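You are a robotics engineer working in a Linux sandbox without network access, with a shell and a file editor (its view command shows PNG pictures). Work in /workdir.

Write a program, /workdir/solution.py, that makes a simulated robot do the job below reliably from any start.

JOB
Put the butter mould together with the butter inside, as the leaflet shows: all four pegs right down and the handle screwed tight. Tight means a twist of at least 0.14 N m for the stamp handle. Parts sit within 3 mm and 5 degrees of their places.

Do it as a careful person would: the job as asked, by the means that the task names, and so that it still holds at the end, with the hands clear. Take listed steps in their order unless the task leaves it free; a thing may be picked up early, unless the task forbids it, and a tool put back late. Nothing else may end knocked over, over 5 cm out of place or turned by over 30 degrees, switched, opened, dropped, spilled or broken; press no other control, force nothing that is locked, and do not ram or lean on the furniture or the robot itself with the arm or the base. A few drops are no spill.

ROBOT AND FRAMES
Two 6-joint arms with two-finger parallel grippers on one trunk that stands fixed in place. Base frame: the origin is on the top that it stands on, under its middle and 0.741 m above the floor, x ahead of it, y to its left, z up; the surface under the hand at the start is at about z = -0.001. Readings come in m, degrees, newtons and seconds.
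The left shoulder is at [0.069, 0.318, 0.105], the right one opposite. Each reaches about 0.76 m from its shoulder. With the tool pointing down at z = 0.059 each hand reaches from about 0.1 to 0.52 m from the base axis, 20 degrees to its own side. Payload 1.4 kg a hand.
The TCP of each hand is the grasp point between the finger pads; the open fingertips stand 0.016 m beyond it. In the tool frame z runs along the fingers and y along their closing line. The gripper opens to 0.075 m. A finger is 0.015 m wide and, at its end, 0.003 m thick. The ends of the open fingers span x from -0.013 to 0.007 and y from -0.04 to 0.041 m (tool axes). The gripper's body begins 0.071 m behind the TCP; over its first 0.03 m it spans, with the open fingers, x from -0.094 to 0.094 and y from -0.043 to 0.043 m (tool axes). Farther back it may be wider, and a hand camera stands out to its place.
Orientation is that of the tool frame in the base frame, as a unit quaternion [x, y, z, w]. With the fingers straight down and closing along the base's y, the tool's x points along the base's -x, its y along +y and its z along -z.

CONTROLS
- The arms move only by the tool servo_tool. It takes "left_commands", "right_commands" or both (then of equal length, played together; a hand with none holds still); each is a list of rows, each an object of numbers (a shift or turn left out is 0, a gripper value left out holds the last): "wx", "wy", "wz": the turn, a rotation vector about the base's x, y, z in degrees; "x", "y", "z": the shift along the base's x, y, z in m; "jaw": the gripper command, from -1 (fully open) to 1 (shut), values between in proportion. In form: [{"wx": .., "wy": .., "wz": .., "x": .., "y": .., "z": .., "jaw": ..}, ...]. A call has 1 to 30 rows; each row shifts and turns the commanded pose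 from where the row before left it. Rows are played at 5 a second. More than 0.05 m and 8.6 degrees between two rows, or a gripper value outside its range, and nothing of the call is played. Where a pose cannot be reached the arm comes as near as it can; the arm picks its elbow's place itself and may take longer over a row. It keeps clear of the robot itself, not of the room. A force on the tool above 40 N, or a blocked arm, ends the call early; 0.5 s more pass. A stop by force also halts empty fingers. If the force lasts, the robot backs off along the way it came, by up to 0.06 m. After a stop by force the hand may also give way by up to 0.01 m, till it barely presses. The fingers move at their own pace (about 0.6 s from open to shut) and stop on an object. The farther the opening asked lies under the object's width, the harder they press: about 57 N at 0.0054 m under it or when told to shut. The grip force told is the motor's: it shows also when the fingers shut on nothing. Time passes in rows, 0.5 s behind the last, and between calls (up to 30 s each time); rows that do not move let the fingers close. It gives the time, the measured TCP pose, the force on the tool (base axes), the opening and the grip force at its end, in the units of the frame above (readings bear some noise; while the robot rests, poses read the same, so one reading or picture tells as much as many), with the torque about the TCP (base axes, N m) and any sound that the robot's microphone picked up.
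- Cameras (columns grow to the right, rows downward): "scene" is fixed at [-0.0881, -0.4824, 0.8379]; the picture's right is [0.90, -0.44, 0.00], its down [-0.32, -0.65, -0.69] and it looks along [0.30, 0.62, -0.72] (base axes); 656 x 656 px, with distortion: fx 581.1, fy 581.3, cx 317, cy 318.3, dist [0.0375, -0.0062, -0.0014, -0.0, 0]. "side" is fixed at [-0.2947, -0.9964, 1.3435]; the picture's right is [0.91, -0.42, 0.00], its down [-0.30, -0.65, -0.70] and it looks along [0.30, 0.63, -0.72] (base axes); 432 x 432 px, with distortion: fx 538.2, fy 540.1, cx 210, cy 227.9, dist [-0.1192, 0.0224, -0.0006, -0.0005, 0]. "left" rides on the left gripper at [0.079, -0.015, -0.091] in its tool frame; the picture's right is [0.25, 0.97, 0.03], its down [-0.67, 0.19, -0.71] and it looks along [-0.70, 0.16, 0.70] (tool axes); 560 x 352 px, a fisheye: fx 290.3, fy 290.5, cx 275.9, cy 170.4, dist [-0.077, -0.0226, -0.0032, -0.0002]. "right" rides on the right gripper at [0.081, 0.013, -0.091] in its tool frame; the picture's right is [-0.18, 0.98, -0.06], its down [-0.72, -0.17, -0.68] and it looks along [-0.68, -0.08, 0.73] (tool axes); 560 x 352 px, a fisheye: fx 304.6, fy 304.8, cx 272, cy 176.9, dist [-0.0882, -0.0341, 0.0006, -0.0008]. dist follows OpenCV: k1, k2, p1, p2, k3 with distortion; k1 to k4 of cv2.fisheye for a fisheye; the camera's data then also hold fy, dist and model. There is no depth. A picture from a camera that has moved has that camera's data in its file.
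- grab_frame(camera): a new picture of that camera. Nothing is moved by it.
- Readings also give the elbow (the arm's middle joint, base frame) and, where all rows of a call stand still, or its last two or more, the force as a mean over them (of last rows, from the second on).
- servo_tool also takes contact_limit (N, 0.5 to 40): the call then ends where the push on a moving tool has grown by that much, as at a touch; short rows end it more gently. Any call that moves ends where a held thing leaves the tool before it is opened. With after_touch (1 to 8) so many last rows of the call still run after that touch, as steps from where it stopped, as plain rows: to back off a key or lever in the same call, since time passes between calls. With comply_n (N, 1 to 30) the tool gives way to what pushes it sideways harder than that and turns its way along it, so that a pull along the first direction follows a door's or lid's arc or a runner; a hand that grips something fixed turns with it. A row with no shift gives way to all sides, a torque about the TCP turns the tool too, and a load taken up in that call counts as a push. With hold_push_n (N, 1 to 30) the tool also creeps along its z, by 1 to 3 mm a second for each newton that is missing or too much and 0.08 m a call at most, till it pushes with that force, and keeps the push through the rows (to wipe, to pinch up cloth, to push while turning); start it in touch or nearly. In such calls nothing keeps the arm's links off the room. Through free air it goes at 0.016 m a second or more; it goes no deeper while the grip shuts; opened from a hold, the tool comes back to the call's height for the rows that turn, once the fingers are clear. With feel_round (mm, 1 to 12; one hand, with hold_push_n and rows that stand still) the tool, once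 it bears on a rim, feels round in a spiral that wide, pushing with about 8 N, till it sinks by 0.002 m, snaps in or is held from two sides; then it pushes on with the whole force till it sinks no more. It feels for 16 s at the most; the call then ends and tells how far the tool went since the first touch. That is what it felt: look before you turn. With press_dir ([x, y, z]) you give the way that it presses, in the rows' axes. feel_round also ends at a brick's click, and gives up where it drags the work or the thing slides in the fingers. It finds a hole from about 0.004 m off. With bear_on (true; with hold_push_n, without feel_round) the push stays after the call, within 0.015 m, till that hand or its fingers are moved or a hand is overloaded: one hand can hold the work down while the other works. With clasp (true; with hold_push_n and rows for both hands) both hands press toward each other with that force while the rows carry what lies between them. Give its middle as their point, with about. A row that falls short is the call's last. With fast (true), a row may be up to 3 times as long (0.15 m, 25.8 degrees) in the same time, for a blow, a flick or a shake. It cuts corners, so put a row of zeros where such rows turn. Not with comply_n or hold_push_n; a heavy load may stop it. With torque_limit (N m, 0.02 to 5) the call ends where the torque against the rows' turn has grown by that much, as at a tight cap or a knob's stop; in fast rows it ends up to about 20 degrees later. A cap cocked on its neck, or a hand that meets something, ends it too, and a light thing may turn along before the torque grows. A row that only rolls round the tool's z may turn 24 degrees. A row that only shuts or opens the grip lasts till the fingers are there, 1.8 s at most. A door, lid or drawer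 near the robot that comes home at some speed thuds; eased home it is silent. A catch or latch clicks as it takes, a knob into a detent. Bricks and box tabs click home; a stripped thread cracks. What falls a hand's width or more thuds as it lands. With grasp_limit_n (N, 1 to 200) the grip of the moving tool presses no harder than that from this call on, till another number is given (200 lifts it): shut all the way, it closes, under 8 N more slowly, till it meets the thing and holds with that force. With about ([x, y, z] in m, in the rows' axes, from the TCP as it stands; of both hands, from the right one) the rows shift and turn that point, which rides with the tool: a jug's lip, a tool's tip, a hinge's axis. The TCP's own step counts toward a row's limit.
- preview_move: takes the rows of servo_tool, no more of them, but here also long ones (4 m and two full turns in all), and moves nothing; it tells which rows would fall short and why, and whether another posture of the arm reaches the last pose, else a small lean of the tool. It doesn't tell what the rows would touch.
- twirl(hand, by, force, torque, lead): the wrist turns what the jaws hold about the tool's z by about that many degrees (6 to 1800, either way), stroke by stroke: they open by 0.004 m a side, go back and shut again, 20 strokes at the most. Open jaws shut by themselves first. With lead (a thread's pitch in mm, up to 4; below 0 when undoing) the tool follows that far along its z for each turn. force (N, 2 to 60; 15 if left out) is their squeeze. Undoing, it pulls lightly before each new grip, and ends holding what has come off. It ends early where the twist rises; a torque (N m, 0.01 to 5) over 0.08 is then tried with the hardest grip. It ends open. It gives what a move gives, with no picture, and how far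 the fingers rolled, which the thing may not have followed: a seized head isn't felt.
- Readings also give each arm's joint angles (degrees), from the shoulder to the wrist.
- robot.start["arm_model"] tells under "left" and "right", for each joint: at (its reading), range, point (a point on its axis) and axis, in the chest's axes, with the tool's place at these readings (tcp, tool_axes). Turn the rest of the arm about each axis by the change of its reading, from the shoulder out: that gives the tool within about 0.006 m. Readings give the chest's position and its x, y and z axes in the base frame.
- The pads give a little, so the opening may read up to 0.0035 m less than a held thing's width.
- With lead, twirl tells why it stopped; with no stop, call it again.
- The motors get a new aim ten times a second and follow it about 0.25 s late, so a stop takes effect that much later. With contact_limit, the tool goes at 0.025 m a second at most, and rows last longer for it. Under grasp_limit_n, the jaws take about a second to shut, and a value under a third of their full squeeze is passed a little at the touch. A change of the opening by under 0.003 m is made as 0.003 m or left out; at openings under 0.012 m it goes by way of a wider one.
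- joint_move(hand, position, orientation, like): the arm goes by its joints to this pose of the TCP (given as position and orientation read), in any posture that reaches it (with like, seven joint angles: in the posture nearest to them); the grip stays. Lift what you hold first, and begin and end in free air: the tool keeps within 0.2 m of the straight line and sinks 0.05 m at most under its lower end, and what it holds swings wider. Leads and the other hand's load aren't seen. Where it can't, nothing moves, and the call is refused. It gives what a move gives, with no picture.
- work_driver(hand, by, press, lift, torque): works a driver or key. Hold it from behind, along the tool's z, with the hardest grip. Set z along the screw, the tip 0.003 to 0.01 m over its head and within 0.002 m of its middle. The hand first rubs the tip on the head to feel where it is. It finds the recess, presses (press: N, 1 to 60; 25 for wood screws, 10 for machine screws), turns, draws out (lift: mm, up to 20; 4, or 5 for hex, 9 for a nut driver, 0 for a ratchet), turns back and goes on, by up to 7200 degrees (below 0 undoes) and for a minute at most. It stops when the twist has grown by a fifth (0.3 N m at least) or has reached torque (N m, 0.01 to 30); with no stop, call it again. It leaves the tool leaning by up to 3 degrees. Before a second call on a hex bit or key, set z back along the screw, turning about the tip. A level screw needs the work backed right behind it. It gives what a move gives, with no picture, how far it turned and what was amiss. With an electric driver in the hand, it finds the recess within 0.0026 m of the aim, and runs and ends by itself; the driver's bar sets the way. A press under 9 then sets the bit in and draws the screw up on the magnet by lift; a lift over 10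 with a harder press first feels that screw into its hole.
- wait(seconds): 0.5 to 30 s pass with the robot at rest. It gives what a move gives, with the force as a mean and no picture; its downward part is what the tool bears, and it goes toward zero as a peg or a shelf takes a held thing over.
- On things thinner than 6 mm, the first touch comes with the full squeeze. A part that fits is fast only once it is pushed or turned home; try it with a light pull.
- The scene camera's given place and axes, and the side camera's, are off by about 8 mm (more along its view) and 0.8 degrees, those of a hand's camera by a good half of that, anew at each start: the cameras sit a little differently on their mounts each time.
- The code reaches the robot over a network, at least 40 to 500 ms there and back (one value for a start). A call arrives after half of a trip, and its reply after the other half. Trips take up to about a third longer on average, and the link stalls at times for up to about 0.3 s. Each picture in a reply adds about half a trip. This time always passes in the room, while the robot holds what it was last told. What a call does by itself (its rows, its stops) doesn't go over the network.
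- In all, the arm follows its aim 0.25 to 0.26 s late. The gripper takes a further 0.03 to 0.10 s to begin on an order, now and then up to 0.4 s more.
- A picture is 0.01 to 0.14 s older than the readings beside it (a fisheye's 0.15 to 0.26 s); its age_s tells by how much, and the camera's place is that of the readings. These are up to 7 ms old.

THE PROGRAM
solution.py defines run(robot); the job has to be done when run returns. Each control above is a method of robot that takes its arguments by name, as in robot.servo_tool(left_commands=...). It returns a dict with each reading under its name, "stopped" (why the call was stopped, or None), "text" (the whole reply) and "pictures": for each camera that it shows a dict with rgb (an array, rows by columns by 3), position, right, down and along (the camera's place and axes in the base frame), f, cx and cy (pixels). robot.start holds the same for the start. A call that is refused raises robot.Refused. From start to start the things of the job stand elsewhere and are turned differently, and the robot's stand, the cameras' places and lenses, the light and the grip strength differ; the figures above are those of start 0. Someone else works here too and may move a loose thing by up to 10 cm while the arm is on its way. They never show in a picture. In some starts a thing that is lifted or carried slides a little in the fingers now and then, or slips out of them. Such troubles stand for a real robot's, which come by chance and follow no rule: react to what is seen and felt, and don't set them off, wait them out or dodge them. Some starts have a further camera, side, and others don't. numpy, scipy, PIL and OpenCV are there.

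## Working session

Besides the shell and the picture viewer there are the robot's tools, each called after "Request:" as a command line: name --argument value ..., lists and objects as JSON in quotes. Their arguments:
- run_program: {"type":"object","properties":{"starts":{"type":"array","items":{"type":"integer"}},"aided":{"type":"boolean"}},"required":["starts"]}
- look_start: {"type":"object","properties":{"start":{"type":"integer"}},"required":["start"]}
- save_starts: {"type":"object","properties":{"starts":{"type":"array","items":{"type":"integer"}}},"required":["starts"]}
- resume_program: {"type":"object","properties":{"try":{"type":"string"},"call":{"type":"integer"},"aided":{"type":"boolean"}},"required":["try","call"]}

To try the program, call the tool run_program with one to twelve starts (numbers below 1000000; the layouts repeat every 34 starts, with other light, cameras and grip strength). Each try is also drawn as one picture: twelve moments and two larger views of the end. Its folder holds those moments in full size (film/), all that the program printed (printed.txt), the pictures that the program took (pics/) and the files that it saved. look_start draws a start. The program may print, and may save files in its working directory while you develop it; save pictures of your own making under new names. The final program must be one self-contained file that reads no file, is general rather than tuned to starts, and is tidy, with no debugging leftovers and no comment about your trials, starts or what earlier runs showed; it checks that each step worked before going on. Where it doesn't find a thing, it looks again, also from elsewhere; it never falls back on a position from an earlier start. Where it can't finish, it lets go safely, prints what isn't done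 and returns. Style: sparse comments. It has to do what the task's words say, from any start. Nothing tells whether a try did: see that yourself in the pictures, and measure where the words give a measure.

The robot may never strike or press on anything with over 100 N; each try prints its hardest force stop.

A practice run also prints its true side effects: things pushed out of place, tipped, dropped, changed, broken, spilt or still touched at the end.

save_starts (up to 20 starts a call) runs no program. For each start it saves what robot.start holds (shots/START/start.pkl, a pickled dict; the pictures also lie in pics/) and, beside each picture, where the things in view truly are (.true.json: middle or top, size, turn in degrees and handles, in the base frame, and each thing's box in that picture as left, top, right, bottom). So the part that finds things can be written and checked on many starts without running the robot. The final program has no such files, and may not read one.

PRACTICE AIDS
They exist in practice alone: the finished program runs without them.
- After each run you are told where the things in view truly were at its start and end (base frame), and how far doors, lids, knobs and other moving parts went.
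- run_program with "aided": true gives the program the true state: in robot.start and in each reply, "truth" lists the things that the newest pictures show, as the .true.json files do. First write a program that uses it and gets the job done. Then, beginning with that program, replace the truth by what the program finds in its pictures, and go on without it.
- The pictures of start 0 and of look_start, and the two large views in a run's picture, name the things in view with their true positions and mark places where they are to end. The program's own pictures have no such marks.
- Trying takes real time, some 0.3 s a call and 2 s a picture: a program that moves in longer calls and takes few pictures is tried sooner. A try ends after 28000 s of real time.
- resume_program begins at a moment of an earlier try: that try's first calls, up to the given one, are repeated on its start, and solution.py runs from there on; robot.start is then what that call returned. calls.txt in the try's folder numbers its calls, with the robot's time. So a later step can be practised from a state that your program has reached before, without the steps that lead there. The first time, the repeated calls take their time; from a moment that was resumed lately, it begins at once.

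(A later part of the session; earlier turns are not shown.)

```bash
cd /workdir && cat t86.py && cat src/c_fit.py | head -c 14000
```

```text
from dev import *
import re
n=0;C=[]
for d in sorted(glob.glob('runs/0[23]*')):
    try: r=Run(d[5:]);L=open(r.dir+'/dev.txt').read().splitlines()
    except Exception: continue
    if 'experiment(' in open(d+'/solution.py').read().split('RESUME = experiment = None')[-1]: continue
    firsts={}
    for k,m in enumerate(r.matches): firsts.setdefault(m['pic'],k)
    for l in L:
        if '] gripped' not in l: continue
        p=int(re.search(r' p(\d+)',l)[1])+1
        if p not in firsts or not r.pics[p]['truth']: continue
        m=r.matches[firsts[p]];held=[t for t in m['things'] if t[1]==-2]
        b=[t for t in m['things'] if t[0]=='board'][0]
        if not held or not b[4]: continue
        h=held[0];tool=inv(b[3])@m['tool']@inv(m['slack'])
        try: B=board_truth(r,p,Thing('board',b[3]))
        except StopIteration: continue
        est=apply(tool@h[2],SHAPES[h[0]].centre)
        us=[u for u in r.pics[p]['truth'] if NAMES.get(u['name'],u['name'])==h[0]]
        if not us: continue
        u=min(us,key=lambda u:norm(apply(inv(B),np.array(u['centre'])*1000)-est));e=apply(inv(B),np.array(u['centre'])*1000)-est;n+=1
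        if h[0] in PLATES and norm(e)<50: C.append((dict(m,pic=0),r.pics[p],apply(inv(tool),est+e),d[5:],p))
        if 5.5<norm(e)<50: print(d[5:],p,h[0],'world z %.0f'%e[2],'tool',(e@tool[:3,:3]).round(),'tilt',u['tilt'],'was %.0f'%angle((tool@h[2])[:3,2],Z),'grasp',apply(inv(h[2]),PAD).round())
print(n,len(C));pickle.dump(C,open('slides.pkl','wb'))


# ---------------------------------------------------------------- fitting shapes to pictures

class Node:
    """A frame in a tree that hangs from the camera. A fit may move it within its spread, or by a covariance."""

    def __init__(self, parent, T, shape=None, spread=None, margin=0.0, traced=True):
        self.parent, self.T, self.prior = parent, T.copy(), T.copy()
        self.shape, self.margin, self.traced = shape, margin, traced
        self.scatter = np.diag(np.repeat(spread, 6 // len(spread)) ** 2 + 1e-6) if np.ndim(spread) == 1 else spread
        self.support, self.count, self.hits = 0, 0, np.zeros((0, 3))

    def chain(self):
        return (self.parent.chain() if self.parent else []) + [self]

    def seen(self):
        return self.parent.seen() @ self.T if self.parent else self.T


def unhidden(points, nodes, owner):
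    free = np.ones(len(points), bool)
    for other in nodes:
        if other.shape and other is not owner and free.any():
            back = inv(other.seen())
            free[free] = ~other.shape.hides(back[:3, 3], apply(back, points[free]), other.margin - 0.1)
    return free


def trace(picture, node, nodes, step=4.0):
    """The visible edge points of a node in the camera's axes."""
    T = node.seen()
    points, normals, outline, edge = node.shape.edges(inv(T)[:3, 3], step / picture.f)
    points, normals = apply(T, points), normals @ T[:3, :3].T
    keep = picture.project(points)[1]
    keep[keep] = unhidden(points[keep] - 0.6 * unit(points[keep]), nodes, node)
    return points[keep], normals[keep], outline[keep], edge[keep]


def find_edges(picture, points, normals, reach, count=4):
    """The strongest steps in colour across each edge point: offsets in pixels, and weights."""
    rays = unit(points)
    pitch = 0.5 if reach < 6 else 1.0
    across = np.arange(-reach - 2, reach + 2.1, pitch)
    lines = rays[:, None] + across[:, None] * normals[:, None] / picture.f
    along = np.cross(rays, normals)[:, None] * 1.5 / picture.f
    (before, _), (level, inside), (after, _) = [picture.sample(picture.smooth, lines + k * along) for k in (-1, 0, 1)]
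    level = (before + level + after) / 3
    slope = norm(np.gradient(level, pitch, axis=1))
    a, b, c = slope[:, :-2], slope[:, 1:-1], slope[:, 2:]
    peak = (b > a) & (b >= c) & inside[:, :-2] & inside[:, 2:]
    place = across[1:-1] + pitch * 0.5 * (a - c) / np.minimum(a - 2 * b + c, -1e-6) * peak
    contrast = ((slope - norm(after - before) / 3).clip(0) / (level.mean(-1) + 30))[:, 1:-1] * peak
    weight = contrast ** 2 / (contrast ** 2 + 0.06 ** 2) * (0.6 + contrast.clip(0, 0.4))
    best = np.argsort(-weight, 1)[:, :count]
    return np.take_along_axis(place, best, 1), np.take_along_axis(weight, best, 1)


def fit(picture, nodes, reaches=(10, 5, 3), step=4.0):
    """Moves the nodes until their edges lie on the picture's. Each node is left with its share of edges found."""
    free = [n for n in nodes if n.scatter is not None]
    traced = [n for n in nodes if n.shape and n.traced]
    stiffness = block_diag(*[np.linalg.inv(n.scatter) for n in free])
    for reach in reaches:
        parts = [trace(picture, n, nodes, step) for n in traced]
        owner = np.concatenate([np.full(len(p[0]), i) for i, p in enumerate(parts)])
        points, normals, outline, edge = [np.concatenate(a) for a in zip(*parts)]
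        if len(points) < 5:
            return
        places, weights = find_edges(picture, points, normals, reach)
        weights *= np.where(outline, 1, 0.6)[:, None]
        pull = normals * (picture.f / norm(points))[:, None]
        J = np.zeros((len(points), 6 * len(free)))
        for k, node in enumerate(free):
            rows = np.isin(owner, [i for i, n in enumerate(traced) if node in n.chain()])
            T = node.seen()
            J[rows, 6 * k:6 * k + 3] = pull[rows] @ T[:3, :3]
            J[rows, 6 * k + 3:6 * k + 6] = np.cross(points[rows] - T[:3, 3], pull[rows]) @ T[:3, :3] * RAD
        home = np.concatenate([offset(n.T, n.prior) for n in free])
        d = np.zeros(len(home))
        for width in np.geomspace(reach / 2, max(reach / 6, 0.7), 8):
            miss = places - (J @ d)[:, None]
            share = weights * np.exp(-0.5 * (miss / width) ** 2)
            share /= share.sum(1, keepdims=True) + 0.15
            trust = share.sum(1) / (1 + width ** 2)
            aim = (share * places).sum(1) / (share.sum(1) + 1e-9)
            H = J.T @ (J * trust[:, None]) + stiffness
            d = np.linalg.solve(H, J.T @ (trust * aim) + stiffness @ home)
        scatter = np.linalg.inv(H)
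        for k, node in enumerate(free):
            node.T = node.T @ twist(d[6 * k:6 * k + 6])
            node.scatter = scatter[6 * k:6 * k + 6, 6 * k:6 * k + 6]
    found = (weights * (np.abs(miss) < 1.3)).max(1) > 0.2
    for i, node in enumerate(traced):
        rows = (owner == i) & outline
        node.count, node.hits = int(rows.sum()), points[rows & found]
        node.support = len(node.hits) / (node.count + 1)
        rows = owner == i  #DEV
        node.dbg = (points[rows], normals[rows], edge[rows], aim[rows], share.sum(1)[rows], (J @ d)[rows], found[rows])  #DEV
```

```bash
cd /workdir && cat src/g_scene.py | head -c 16000; cat ed.py; cat sum.sh; cat build.py
```

```text
# ---------------------------------------------------------------- the things on the table

def level(shift, yaw, give=0.0):
    """Spread of a thing that stands on a level face."""
    return shift, shift, give, give, give, yaw


class Thing:
    """T is its pose on what carries it: another thing, an arm, or the table (None)."""

    def __init__(self, kind, T, parent=None, spread=None):
        self.kind, self.shape = kind, SHAPES[kind]
        self.origin = T  # where it stood when a hand last came for it
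        self.margin = 2  # how much it hides round itself in fits that leave it out
        self.rest(parent, T, spread)

    def rest(self, parent, T, spread=None):
        """From now on the thing is expected within a spread of this pose."""
        self.parent, self.T, self.expected, self.spread = parent, T, T, spread

    def world(self):
        return self.parent.world() @ self.T if self.parent else self.T

    def centre(self):
        return apply(self.world(), self.shape.centre)

    def root(self):
        return self.parent.root() if isinstance(self.parent, Thing) else self


class View:
    """A picture, and how the arms stood when it was taken."""

    def __init__(self, data, arms, arm=None):
        self.picture, self.arm = Picture(data), arm
        if arm:
            self.read, self.way, self.width, self.slack = arm.read, arm.way, arm.width, arm.slack
        else:
            self.slack = pose(Z * ERROR_MEAN[4, 2])
        self.postures = [(a, a.q, a.width) for a in arms]
        self.paints = self.strange = None

    def mount(self):
        return self.arm.mount if self.arm else pose()

    def unslacked(self):
        if not self.arm:
            return self.picture.pose
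        return true_pose(self.arm.hand, self.arm.errors, self.arm.angles(self.read) - PLAY * self.way)

    def eye(self):
        return self.slack @ self.unslacked() @ self.mount()


def gripper(tool, width, traced=False):
    fingers = [Node(tool, pose(Y * s * width / 2), FINGERS[s], margin=0 if traced else 1.2, traced=traced) for s in SIGNS]
    return [tool, Node(tool, pose(), PALM, traced=False)] + fingers


class Match:
    """Fits the things named in spreads to a view, starting from guesses. The other things only hide them."""

    def __init__(self, view, things, spreads, doubt, reaches, guesses=()):
        self.view, self.spreads = view, spreads
        tool = Node(None, inv(view.mount()))
        self.slack = Node(tool, pose(), spread=doubt)
        self.nodes = {view.arm: tool, None: Node(self.slack, inv(view.slack @ view.unslacked()))}
        pivots = [self.slack]

        def node(thing):
            if thing not in self.nodes:
                if isinstance(thing, Arm):
                    self.nodes[thing] = Node(node(None), thing.world())
                else:
                    T = guesses[thing] if thing in guesses else thing.T
                    about = pose(PAD if thing.parent is view.arm is not None else apply(T, thing.shape.centre))
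                    pivots.append(Node(node(thing.parent), about, spread=spreads.get(thing)))
                    if thing.parent and thing not in guesses:
                        pivots[-1].prior = thing.expected @ inv(T) @ about
                    self.nodes[thing] = Node(pivots[-1], inv(about) @ T, thing.shape, traced=thing in spreads,
                                             margin=thing.margin * (thing not in spreads))
            return self.nodes[thing]

        self.shapes = [node(t) for t in things] + (gripper(tool, view.width) if view.arm else [])
        fit(view.picture, pivots + self.shapes, reaches)

    def pose(self, thing):
        return self.nodes[thing].parent.T @ self.nodes[thing].T

    def support(self, *things):
        """The share of the things' outlines that the picture shows."""
        nodes = [self.nodes[t] for t in things]
        return sum(n.support * (n.count + 1) for n in nodes) / (sum(n.count for n in nodes) + 4)

    def merit(self, thing):
        """Like support, but an edge that another thing accounts for tells less, and the colour tells too."""
        node, view, shares = self.nodes[thing], self.view, [0]
        if not len(node.hits):
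            return 0
        for solid in thing.shape.solids:
            points = apply(node.seen(), 0.6 * solid.points[::1 + len(solid.points) // 16] + 0.4 * solid.centre)
            pixels, inside = view.picture.project(points)
            u, v = pixels[inside & unhidden(points, self.shapes, node)].round().astype(int).T
            shares += list(0.2 * paint_shares(view)[solid.paint][v, u] - 0.4 * paint_shares(view)["table"][v, u])
        return self.support(thing) * (0.6 + 0.4 * view.picture.sample(view.strange, node.hits[None])[0].mean()) + np.mean(shares)

    def tool(self):
        return inv(self.slack.T @ self.nodes[None].T)

    def accept(self):
        for thing in self.spreads:
            thing.T = self.pose(thing)
        self.view.slack = self.tool() @ inv(self.view.unslacked())


class Scene:
    def __init__(self, robot):
        self.robot = robot
        self.arms = [Arm(robot, hand) for hand in HANDS]
        self.things, self.walls = [], np.zeros((0, 3))
        self.unknown = 60  # until all things are found, the table counts as this much higher
        self.random = np.random.default_rng(0)
        for arm in self.arms:
            data = robot.start["pictures"].get(arm.hand) or robot.grab_frame(camera=arm.hand)["pictures"][arm.hand]
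            arm.mount = inv(arm.read) @ Picture(data).pose

    def view(self, camera):
        arm = next((a for a in self.arms if a.hand == camera), None)
        return View(self.robot.grab_frame(camera=camera)["pictures"][camera], self.arms, arm)

    def family(self, root):
        return sorted((t for t in self.things if t.root() is root), key=lambda t: t is not root)

    def other(self, arm):
        return self.arms[arm is self.arms[0]]

    def inland(self, points):
        """How far points are from where a wall may stand."""
        return -(points[..., :2] @ self.walls[:, :2].T + self.walls[:, 2]).max(-1, initial=-130)

    def distance(self, points, ignore=(), table=True):
        """How far points are from the walls, from the table and from the things."""
        result = np.minimum(points[..., 2] + 130 * (not table), self.inland(points))
        for thing in self.things:
            if thing not in ignore:
                shape, local = thing.shape, apply(inv(thing.world()), points)
                near = norm(local - local.clip(shape.points.min(0), shape.points.max(0))) < result
                result[near] = np.minimum(result[near], shape.gap(local[near]))
        return result

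    def clearance(self, arm, q, width, ignore=(), load=None, beside=None):
        """The least room round the arm and round points that it carries. The other arm is as it is, or as beside."""
        (centres, radii), other, ignore = arm.balls(q, width), self.other(arm), [*ignore, arm.held]
        far, far_radii = other.balls((other.q if beside is None else beside)[None], other.width)
        rooms = [(self.distance(centres[:, :-2], ignore) - radii[:-2]).min(1), 2 * arm.own_room(q, centres, radii),
                 (norm(centres[:, :, None] - far) - radii[:, None] - far_radii).min((1, 2)) - 8,
                 (centres[:, :-5, 2] - radii[:-5]).min(1) - self.unknown]
        if load is not None:
            points = np.array([apply(T, load) for T in arm.place(q)])
            own = norm(points[:, :, None] - centres[:, None, -5:]) - radii[-5:]
            rooms += [self.distance(points, ignore).min(1), STAND.distance(points).min(1) + 10, own.min((1, 2))]
        return np.min(rooms, 0)

    def route(self, arm, goal, margin=25):
        """Joint angles that lead to the goal with room to spare, or None."""
        def raised(q, by):
            return np.clip(q + (0, -by, 0, by, 0, 0), np.minimum(LOW, q), np.maximum(HIGH - 1, q))

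        def tucked(q):
            return TUCKED + q * (1, 0, 0, 0, 0, 1)

        start = arm.q
        lifts = sorted(itertools.product((0, 7, 15, 28), repeat=2), key=sum)
        paths = [[start, raised(start, a), raised(goal, b), goal] for a, b in lifts]
        paths += [[*path[:2], tucked(start), tucked(goal), *path[2:]] for path in paths]
        paths.append([start, arm.reach(lifted(arm.world(), 45)), *paths[-1][2:]])
        detours = (start + goal) / 2 + self.random.normal((0, -15, 0, 0, 0, 0), (25, 15, 20, 20, 25, 40), (120, 6))
        paths += [[start, q, goal] for q in detours.clip(LOW + 3, HIGH - 3)]
        best, chosen = -0.6 * margin, None
        for tried, path in enumerate(paths):
            q = np.vstack([np.linspace(a, b, int(abs(b - a).max() / 3) + 2) for a, b in zip(path, path[1:])])
            room = self.clearance(arm, arm.bounded(q), arm.width, load=arm.cargo())
            room = np.min([room, 10 * arm.spare(q)[:, 2] + 60, 2 * outreach(arm.hand, q) - 150], 0)
            gone = np.r_[0, np.cumsum(abs(np.diff(q, axis=0)).max(1))]
            needed = np.minimum(np.minimum(room[0] + 0.5 * gone, room[-1] + 0.5 * (gone[-1] - gone)) - 2, margin)
            spare = (room - needed).min()
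            if spare > best and room.min() > min(room[0], room[-1], 8) - 2 and arm.spare(q).min() > -12:
                best, chosen = spare, np.array(path[1:])
            if best >= -margin * (tried > 30):
                break
        return chosen

    def travel(self, arm, goal, margin=25):
        for extra in (0, 20):
            path = self.route(arm, goal, margin + extra)
            if path is None and goal is not arm.parking:
                self.park(arm)
                path = self.route(arm, goal, margin + extra)
            if path is None:
                log("NOWAY", arm.q, goal, self.clearance(arm, np.array([arm.q, goal]), arm.width, load=arm.cargo()))  #DEV
                raise Trouble("there is no free way for the arm")
            done = arm.follow(path, 22 if arm.held or extra else 32)
            arm.slack = pose()
            if done:
                return
        raise Trouble("the arm is stopped on its way")

    def park(self, arm):
        if abs(arm.q - arm.bounded(arm.parking)).max() > 5:
            self.travel(arm, arm.parking)
            arm.relax()

    def viewpoints(self, arm, target, near, count, steep=1.0):
        """Postures from which the hand's camera sees a point past the fingers, the close and duly steep ones first."""
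        def gazes():
            tools = forward(arm.hand, q + arm.errors[0])
            return (tools @ arm.mount)[:, :3, 3], tools[:, :3, :3] @ unit(np.array([-0.5, 0, 1]))

        q = self.random.uniform((0, -50, -62, -75, -60, -112), (0, 60, 65, -5, 60, 112), (30000, 6))
        eyes, gaze = gazes()
        hits = eyes + gaze * (target - eyes)[:, 2:] / gaze[:, 2:]
        q[:, 0] = (heading(target - FOOT[arm.hand]) - heading((hits - FOOT[arm.hand]).T) + 180) % 360 - 180
        eyes, gaze = gazes()
        rays, far = unit(target - eyes), norm(target - eyes)
        ahead = (rays * gaze).sum(1)
        good = (ahead > 0.96) & (far > near) & (rays[:, 2] < -0.45) & (eyes[:, 2] > 190) & (abs(q[:, 0]) < 130)
        q = q[good][np.argsort((far + 400 * abs(rays[:, 2] + steep) - 2500 * ahead)[good])][:4 * count]
        q = q[(arm.spare(q).min(1) > 0) & (outreach(arm.hand, q) > 100)]
        return q[self.clearance(arm, q, 75, load=arm.cargo()) > 50][:count] if len(q) else q
import glob
def sub(f,a,b):
    f=glob.glob(f'/workdir/src/{f}_*.py')[0];s=open(f).read();assert s.count(a)==1,(f,a,s.count(a));open(f,'w').write(s.replace(a,b))
def between(f,a,b,new):
    f=glob.glob(f'/workdir/src/{f}_*.py')[0];s=open(f).read();assert s.count(a)==1,(f,a,s.count(a));i=s.index(a);j=s.index(b,i) if b else len(s);open(f,'w').write(s[:i]+new+s[j:])
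for d in runs/$1; do echo "${d#runs/} $(grep VERDICT $d/dev.txt | sed -E 's/.*VERDICT//; s/(side|piece|peg|block|stamp|handle) //g')"; grep -E "TROUBLE|LOST|thud|MEET|NUDGE|RESULT.*False|TAKEN|Traceback|passed its|leant|struck" $d/dev.txt | sed -E 's/ +/ /g; s/ [0-9]+s p[0-9]+ m[0-9]+//; s/SAYS servo_tool//' | cut -c1-${2:-52} | tr '\n' ';' | cut -c1-${3:-600}; echo; done | grep -v '^$'
"""build.py [final] | [resume RUN CALL] [exp FILE]"""
import sys,glob,pickle
a=sys.argv[1:]
parts=sorted(f for f in glob.glob('/workdir/src/?_*.py'))
if 'final' in a:
    s=''.join(open(f).read() for f in parts if 'z_dev' not in f)
    s=''.join(l for l in s.splitlines(True) if '#DEV' not in l)
else:
    s=''.join(open(f).read() for f in parts)
    if 'resume' in a:
        run,call=a[a.index('resume')+1],int(a[a.index('resume')+2])
        s+=f"RESUME = {pickle.dumps((call,pickle.load(open(f'/workdir/runs/{run}/log.pkl','rb'))['states'][call]))!r}\n"
    if 'exp' in a: s+=open(a[a.index('exp')+1]).read()
compile(s,'solution.py','exec')
open('/workdir/solution.py','w').write(s);print(len(s.splitlines()),'lines')
```

```bash
cd /workdir && cat dev.py; cat t85.py; cat src/z_dev.py
```

```text
import pickle,sys,os,glob,json
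exec(open('/workdir/src/a_geom.py').read())
from mont import mont
np.set_printoptions(precision=2,suppress=True,linewidth=170)
def rays(pic,uv):
    K=np.array([[pic.scale[0],0,pic.middle[0]],[0,pic.scale[1],pic.middle[1]],[0,0,1]])
    uv=np.asarray(uv,float).reshape(-1,1,2)
    p=(cv2.fisheye.undistortPoints(uv,K,pic.dist) if pic.fisheye else cv2.undistortPoints(uv,K,pic.dist))[:,0]
    return unit(np.c_[p,np.ones(len(p))])
def rectify(pic,T,xr,yr,res):
    "T: plane pose in camera"
    xs=np.arange(xr[0],xr[1],res);ys=np.arange(yr[1],yr[0],-res)
    G=np.stack([*np.meshgrid(xs,ys),np.zeros((len(ys),len(xs)))],-1)
    uv,ok=pic.project(apply(T,G))
    return cv2.remap(pic.rgb,uv.astype(np.float32),None,cv2.INTER_CUBIC)
def ticks(im,xr,yr,res,step=5):
    im=im.copy()
    for x in range(int(np.ceil(xr[0]/step))*step,int(xr[1]),step):
        for y in range(int(np.ceil(yr[0]/step))*step,int(yr[1]),step):
            u,v=int(round((x-xr[0])/res)),int(round((yr[1]-y)/res))
            cv2.circle(im,(u,v),1,(0,255,255) if x%(2*step)==0 and y%(2*step)==0 else (0,90,255),-1)
            if x%(2*step)==0: cv2.putText(im,str(x),(u-8,10),0,.35,(255,255,255))
            if y%(2*step)==0: cv2.putText(im,str(y),(0,v+4),0,.35,(255,255,255))
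    return im
def readT(r,h): return pose(np.array(r[h+'_position'])*1000,Rotation.from_quat(r[h+'_orientation']).as_matrix())
exec(open('/workdir/src/c_fit.py').read())
def draw(pic,nodes,scale=2,step=3):
    im=cv2.resize(pic.rgb,None,fx=scale,fy=scale,interpolation=cv2.INTER_CUBIC)
    for n in nodes:
        if n.shape:
            P,_,o,_=trace(pic,n,nodes,step)
            for (u,v),k in zip(pic.project(P)[0],o):
                cv2.circle(im,(int(((u+.5)*scale-.5)*16),int(((v+.5)*scale-.5)*16)),10,(0,0,255) if not n.traced else (255,0,255) if k else (0,255,255),-1,cv2.LINE_AA,4)
    return im
def load(run): return pickle.load(open(f'runs/{run}/log.pkl','rb'))[0]
def tpose(e,name,i=0):
    t=[t for t in e['truth'] if t['name']==name][i]
    return flat(t['centre'][0]*1000,t['centre'][1]*1000,t['foot_top_z'][0]*1000,t['yaw'])
import scipy.sparse as sp, scipy.sparse.linalg as spl
_S=Shape.__init__
def _init(self,solids,marks=()):
    _S(self,solids,marks);self.allp=np.vstack([self.points,*marks])
Shape.__init__=_init
def pfit(scenes,build,par,sig,reaches=(5,3,3,3),verbose=True):
    """scenes: (picture,nodes); node.name selects the shape from build(par). Shared Node objects share poses. 'bias' px: shift of edges toward the dark side"""
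    par0=dict(par);keys=[k for k in par if sig.get(k,3)>0]
    free=[]
    for _,ns in scenes:
        free+=[n for n in ns if n.spread is not None and not any(n is m for m in free)]
    col={id(n):len(keys)+1+6*i for i,n in enumerate(free)};N=len(keys)+1+6*len(free)
    for reach in reaches:
        S=build(par);dS={}
        for k in keys:
            S2=build({**par,k:par[k]+.01})
            for nm in S: dS.setdefault(nm,[]).append((S2[nm].allp-S[nm].allp)/.01)
        dS={k:np.array(v) for k,v in dS.items()}
        idx={nm:norm(S[nm].ends[:,:,None]-S[nm].allp).argmin(-1) for nm in S}
        Js=[];PL=[];W=[]
        for pic,ns in scenes:
            for n in ns:
                if getattr(n,'name',None) in S: n.shape=S[n.name]
            for n in ns:
                if not(n.shape and n.traced): continue
                P,Nn,o,e=trace(pic,n,ns)
                if len(P)<2: continue
                pl,w=find_edges(pic,P,Nn,reach);pull=Nn*(pic.f/norm(P))[:,None]
                J=np.zeros((len(P),N),np.float32)
                v=pic.sample(pic.smooth,unit(P)[:,None]+np.array([-2,2.])[:,None]*Nn[:,None]/pic.f)[0].mean(-1)
                J[:,len(keys)]=(v[:,0]-v[:,1])/(v[:,0]+v[:,1]+10)
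                for a in n.chain():
                    if a.spread is not None:
                        T=a.seen();c=col[id(a)];J[:,c:c+3]=pull@T[:3,:3];J[:,c+3:c+6]=np.cross(P-T[:3,3],pull)@T[:3,:3]*RAD
                if getattr(n,'name',None) in S and keys:
                    T=n.seen();Pl=apply(inv(T),P);a,b=n.shape.ends[e,0],n.shape.ends[e,1];t=(norm(Pl-a)/norm(b-a))[:,None]
                    ii=idx[n.name][e];D=dS[n.name][:,ii[:,0]]*(1-t)+dS[n.name][:,ii[:,1]]*t
                    J[:,:len(keys)]=np.einsum('kni,ni->nk',D,pull@T[:3,:3])
                Js.append(sp.csr_matrix(J));PL.append(pl);W.append(w*np.where(o,1,.6)[:,None])
        J=sp.vstack(Js).astype(float);PL=np.vstack(PL);W=np.vstack(W)
        st=np.r_[[sig.get(k,3) for k in keys],sig.get('bias',1),np.concatenate([n.spread for n in free])]**-2.
        home=np.r_[[par0[k]-par[k] for k in keys],0,np.concatenate([offset(n.T,n.prior) for n in free])]
        d=np.zeros(N)
        for width in np.geomspace(reach/2,max(reach/6,.6),6):
            miss=PL-(J@d)[:,None];sh=W*np.exp(-.5*(miss/width)**2);sh/=sh.sum(1,keepdims=True)+.15
            tr=sh.sum(1)/(1+width**2);aim=(sh*PL).sum(1)/(sh.sum(1)+1e-9)
            H=(J.T@J.multiply(tr[:,None])).toarray()+np.diag(st);d=np.linalg.solve(H,J.T@(tr*aim)+st*home)
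        for i,k in enumerate(keys): par[k]+=d[i]
        for n in free: n.T=n.T@twist(d[col[id(n)]:col[id(n)]+6])
        if verbose: print('reach',reach,'n',len(aim),'share %.2f rms %.2f bias %.2f'%(sh.sum(1).mean(),np.sqrt((tr*(aim-J@d)**2).sum()/tr.sum()),d[len(keys)]))
    err=np.sqrt(np.diag(np.linalg.inv(H)))
    if verbose: print(', '.join(f'{k}={par[k]:.2f}({err[i]:.2f})' for i,k in enumerate(keys)))
    return par
def named(name,*a,**k):
    n=Node(*a,**k);n.name=name;return n
exec(open('/workdir/src/b_shapes.py').read())
BOARD=SHAPES["board"]
def gripper0(tool,w,traced=False):
    return [Node(tool,pose(),PALM,traced=False)]+[Node(tool,pose(Y*s*w/2),FINGERS[s],traced=traced,margin=0 if traced else 1.5) for s in(-1,1)]
def mount(L,h):
    E=[e for e in L if e['tag']=='jaw' and e['cam']==h]
    A=[inv(Picture(e['pic']).pose)@readT(e['r'],h) for e in L if e['cam']==h]
    T=A[0]@twist(np.median([offset(A[0],a) for a in A],0))
    t=Node(None,T,spread=(4,.25));sc=[(Picture(e['pic']),[t]+gripper0(t,e['r'][h+'_width']*1000,True)) for e in E]
    fit(*sc[-1],reaches=(30,20,10,5));pfit(sc,lambda p:{},{},{'bias':.01},verbose=False)
    return T,t.T
exec(open('/workdir/src/d_kin.py').read())
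def canon(j,h):
    m=1 if h=='left' else -1
    return np.array([-m*j[0],j[1],j[3]-90,j[4]-90,m*(j[5]-90),m*j[6]])
NAMES={'mould board':'board','slotted holder':'rack','butter block':'butter','butter stamp':'stamp','stamp handle':'handle','butter tile':'tile','stoneware jar':'jar'}
def shot(s): return pickle.load(open(f'/workdir/shots/{s}/start.pkl','rb'))
from lay import truth
def true_things(tr):
    out=[]
    for t in tr:
        n=NAMES.get(t['name'],t['name'])
        if n not in SHAPES: continue
        T=flat(t['centre'][0]*1000,t['centre'][1]*1000,t['foot_top_z'][0]*1000,t['yaw'])
        if n=='handle' and t['tilt']>45: T=flat(*np.array(t['centre'])*1000,t['yaw'])@turn(X*85)@pose(-Z*25.5)
        out.append((n,T,t['tilt']))
    return out
for f in ('e_arm','g_scene','h_search'): exec(open(f'/workdir/src/{f}.py').read())
class Fake:
    def __init__(s,start): s.start=start
class Run:
    def __init__(s,name):
        s.dir=glob.glob(f'/workdir/runs/{name}')[0];s.__dict__.update(pickle.load(open(s.dir+'/log.pkl','rb')))
    def pic(s,i):
        d=s.pics[i];return Picture(dict(d,rgb=cv2.imdecode(d['rgb'],1)))
    def nodes(s,k,after=True):
        m=s.matches[k];tool=Node(None,inv(m['mount']));w=Node(Node(tool,m['slack'] if after else pose()),inv(m['tool']));ns=[]
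        for kind,p,T0,T1,tr,sp,su,ct in m['things']: ns.append(named(kind,None,T1 if after else T0,SHAPES[kind],traced=tr))
        for n,t in zip(ns,m['things']): n.parent=w if t[1]==-1 else tool if t[1]==-2 else ns[t[1]]
        return s.pic(m['pic']),ns+(gripper(tool,m['width']) if m['width'] is not None else [])
def log(*a): pass
def error(*a): return ""
for f in sorted(glob.glob('/workdir/src/[i-y]_*.py')): exec(open(f).read())
def replay_views(r,s,n=10):
    sc=Lookout(Fake(shot(s)));views=[]
    for i in range(n):
        d=dict(r.pics[i],rgb=cv2.imdecode(r.pics[i]['rgb'],1))
        for a,(read,way,w,q) in zip(sc.arms,d['arms']): a.read,a.way,a.width=read,way,w;a.motors=a.angles(read)
        views.append(View(d,sc.arms,next((a for a in sc.arms if a.hand==d['camera']),None)))
    return sc,views
def sub(f,a,b):
    f=glob.glob(f'/workdir/src/{f}_*.py')[0];s=open(f).read();assert s.count(a)==1,(f,a,s.count(a));open(f,'w').write(s.replace(a,b))
class FakeView:
    def __init__(s,r,k):
        m=r.matches[k];s.picture=r.pic(m['pic']);s.arm=Arm.__new__(Arm);s.arm.mount=m['mount'];s.slack=pose();s.T=m['tool'];s.width=m['width'];s.paints=None;s.postures=[]
        s.arm.world=lambda:s.slack@s.T
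    def mount(s): return s.arm.mount
    def unslacked(s): return s.T
    def eye(s): return s.slack@s.T@s.arm.mount
def rebuild(r,k):
    "view, things (at their fitted poses, with their priors), spreads"
    m=r.matches[k];v=FakeView(r,k);ts=[Thing(t[0],t[2]) for t in m['things']];sp={}
    for t,d in zip(ts,m['things']):
        t.parent=None if d[1]==-1 else v.arm if d[1]==-2 else ts[d[1]]
        if t.parent: t.T=d[3]
        if d[4]: sp[t]=d[5]
    return v,ts,sp
def board_truth(r,p,board):
    b=next(u for u in r.pics[p]['truth'] if u['name']=='mould board')
    yaw=b['yaw']+180*round((heading(board.T[:,0])-b['yaw'])/180)
    return flat(b['centre'][0]*1000,b['centre'][1]*1000,b['foot_top_z'][0]*1000,yaw)
def job_at(r,call):
    "a Job as at the last checkpoint before a call"
    s=int(r.dir.split('start')[-1]);job=Job(Fake(shot(s%34)));S=r.states[max(c for c in r.states if c<=call)]
    for a,d in zip(job.arms,S["arms"]): vars(a).update(d);a.note(a.reply)
    job.tuned=[a for a in job.arms if a.hand in S["tuned"]];job.things=[Thing(k,T) for k,T,*_ in S["things"]]
    for t,(_,_,p,more) in zip(job.things,S["things"]):
        vars(t).update(more);t.parent=None if p==-1 else job.arms[HANDS.index(p)] if p in HANDS else job.things[p]
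        if p in HANDS: t.parent.held=t
    job.unknown=0;job.board=next(t for t in job.things if t.kind=="board");return job
from dev import *
r=Run('036_start333');ims=[]
for k in (1447,1448,1449,1450,1451,1454,1455,1460):
    pic,ns=r.nodes(k);m=r.matches[k]
    pegs=[n for n,t in zip(ns,m['things']) if t[0]=='peg' and (t[1]==-2 or t[5] is not None and t[5][2]>1)]
    u,v=pic.project(apply(pegs[0].seen(),Z*45)[None])[0][0]
    im=np.pad(draw(pic,ns,3),((200,200),(200,200),(0,0)));u,v=int(u*3+200),int(v*3+200)
    ims.append(im[v-150:v+150,u-150:u+150])
cv2.imwrite('pics/m.png',np.vstack([np.hstack(ims[:4]),np.hstack(ims[4:])])[...,::-1])


# ================================================================ development only
import pickle, time, traceback
np.set_printoptions(precision=1, suppress=True, linewidth=200)
D = type("D", (), dict(pics=[], matches=[], calls=0, clock=0, truth=None, moves=[], out=None, states={}, forces=[], scene=None))


def log(*a):
    D.out = D.out or open("dev.txt", "w")
    print(f"[{D.calls} {D.clock:.0f}s p{len(D.pics) - 1} m{len(D.matches) - 1}]", *a, file=D.out, flush=True)


class Spy:
    def __init__(s, robot):
        s.r, s.start, s.Refused = robot, robot.start, robot.Refused

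    def __getattr__(s, name):
        def f(**k):
            r = getattr(s.r, name)(**k)
            D.calls += 1
            D.clock = r.get("clock", D.clock)
            if name == "grab_frame":
                D.truth = r.get("truth")
                d = dict(r["pictures"][k["camera"]], truth=D.truth, camera=k["camera"])
                r["pictures"][k["camera"]]["index"] = len(D.pics)
                D.pics.append(dict(d, rgb=cv2.imencode(".jpg", np.asarray(d["rgb"]), [1, 97, cv2.IMWRITE_JPEG_SAMPLING_FACTOR, cv2.IMWRITE_JPEG_SAMPLING_FACTOR_444])[1]))
            else:
                D.forces.append((D.calls, r.get("left_force"), r.get("right_force"), r.get("left_torque"), r.get("right_torque")))
                odd = [l for l in r["text"].splitlines() if not l.startswith(("clock", "left_", "right_", "chest", "left joints", "right joints", "stops so far"))]
                if odd or r.get("stopped"):
                    log("SAYS", name, odd, r.get("stopped"))
            return r
        return f


_view, _match, _follow, _step = View.__init__, Match.__init__, Arm.follow, Arm.step


def view_init(s, data, arms, arm=None):
    _view(s, data, arms, arm)
    s.index = data.get("index")
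    if s.index is not None:
        D.pics[s.index]["arms"] = [(a.read, a.way, a.width, a.q) for a in arms]


def match_init(s, view, things, spreads, doubt, reaches, guesses=()):
    things = list(things)
    _match(s, view, things, spreads, doubt, reaches, guesses)
    D.matches.append(dict(pic=view.index, mount=view.mount(), tool=view.slack @ view.unslacked(), width=getattr(view, "width", None), doubt=doubt, reaches=reaches, slack=s.slack.T,
                          things=[(t.kind, things.index(t.parent) if t.parent in things else -1 if t.parent is None else -2, s.nodes[t].parent.prior @ s.nodes[t].T, s.pose(t), t in spreads, spreads.get(t), s.nodes[t].support, s.nodes[t].count) for t in things]))


def follow(s, path, *a, **k):
    q = s.q
    ok = _follow(s, path, *a, **k)
    D.moves.append(("follow", s.hand, D.calls, q, np.array(path), s.q, s.angles(s.command), s.reply[s.hand + "_force"], a, k))
    return ok


def step(s, change, *a, **k):
    q = s.q
    ok = _step(s, change, *a, **k)
    D.moves.append(("step", s.hand, D.calls, q, change, s.q, s.angles(s.command), s.reply[s.hand + "_force"], a, k))
    return ok


View.__init__, Match.__init__, Arm.follow, Arm.step = view_init, match_init, follow, step


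def checkpoint(job, tag):
    idx = lambda p: -1 if p is None else job.things.index(p) if isinstance(p, Thing) else p.hand
    D.states[D.calls] = dict(arms=[{k: getattr(a, k) for k in ("errors", "slack", "way", "doubt", "load", "mount", "command", "grip_width", "shy", "parking")} for a in job.arms],
                             tuned=[a.hand for a in job.tuned], walls=job.walls, things=[(t.kind, t.T, idx(t.parent), {k: v for k, v in vars(t).items() if k not in ("kind", "T", "parent", "shape")}) for t in job.things])
    log("CHECKPOINT", tag)


def restore(job, S):
    for a, d in zip(job.arms, S["arms"]):
        vars(a).update(d)
        a.note(a.reply)
    job.walls, job.unknown = S["walls"], 0
    job.tuned = [a for a in job.arms if a.hand in S["tuned"]]
    job.things = [Thing(k, T) for k, T, *_ in S["things"]]
    for t, (_, _, p, more) in zip(job.things, S["things"]):
        vars(t).update(more)
        t.parent = None if p == -1 else job.arms[HANDS.index(p)] if p in HANDS else job.things[p]
        if p in HANDS:
            t.parent.held = t
    job.board = next(t for t in job.things if t.kind == "board")


def resumed(job, seat):
    if not RESUME or getattr(D, "live", 0):
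        return False
    for t in job.things:
        if t.kind == seat.kind and t.parent is seat.base and norm((t.T - seat.T)[:3, 3]) < 25:
            seat.part, seat.filled = t, True
            job.seats.append(seat)
            return True
    D.live = 1
    seat.part = next((a.held for a in job.arms if a.held), None)


NAMES = {'board': 'mould board', 'rack': 'slotted holder', 'butter': 'butter block', 'stamp': 'butter stamp', 'handle': 'stamp handle', 'tile': 'butter tile', 'jar': 'stoneware jar'}


def error(thing, seat=None):
    """truth minus estimate; with a seat, in the board's frame"""
    def near(t):
        c = [(np.array(u["centre"]) * 1000, u) for u in D.truth or [] if u["name"] == NAMES.get(t.kind, t.kind)]
        return min(c, key=lambda p: norm(p[0] - t.centre())) if c else (None, None)
    D.z = next((u["foot_top_z"][0] * 1000 for u in D.truth or [] if u["name"] == "mould board"), getattr(D, "z", 0))
    p, u = near(thing)
    if p is None:
        return ""
    if seat and seat.base and near(seat.root)[0] is not None:
        b, v = near(seat.root)
        yaw = v["yaw"] + 180 * round((heading(seat.root.T[:, 0]) - v["yaw"]) / 180)
        p = apply(inv(flat(*b[:2], D.z, yaw)), p)
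        return "true %s t%d err %s" % (p, u["tilt"], p - apply(inv(seat.root.T), thing.centre()))
    return "err %s" % (p - Z * D.z - thing.centre())


def verdict(robot):
    T = robot.grab_frame(camera="scene").get("truth")
    if not T:
        return
    b = next(u for u in T if u["name"] == "mould board")
    B = flat(b["centre"][0] * 1000, b["centre"][1] * 1000, b["foot_top_z"][0] * 1000, b["yaw"])
    goal = {"long side": (0, 36.7, 52, 0), "end piece": (61, 0, 52, 90), "peg": (75.6, 36.7, 68, None), "butter block": (0, 0, 52, 0), "butter stamp": (0, 0, 90, 0), "stamp handle": (0, 0, 116, None)}
    out = []
    for u in T:
        if u["name"] in goal:
            g = goal[u["name"]]
            out.append("%s %.1f/%d" % (u["name"].split()[-1], norm(abs(apply(inv(B), np.array(u["centre"]) * 1000)) - g[:3]), max(u["tilt"], 0 if g[3] is None else abs((u["yaw"] - b["yaw"] - g[3] + 90) % 180 - 90))))
    log("VERDICT", ", ".join(out))


_run = run


def run(robot):
    t0 = time.process_time()
    try:
        robot = Spy(robot)
        if RESUME:
            D.calls, S = pickle.loads(RESUME)
            Job.survey = lambda job: restore(job, S)
        (experiment or _run)(robot)
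        verdict(robot)
    except Exception:
        log(traceback.format_exc())
        print("CRASH", traceback.format_exc()[-300:])
    finally:
        log("END cpu %.0f" % (time.process_time() - t0))
        pickle.dump(dict(pics=D.pics, matches=D.matches, moves=D.moves, states=D.states, forces=D.forces), open("log.pkl", "wb"))


RESUME = experiment = None
```

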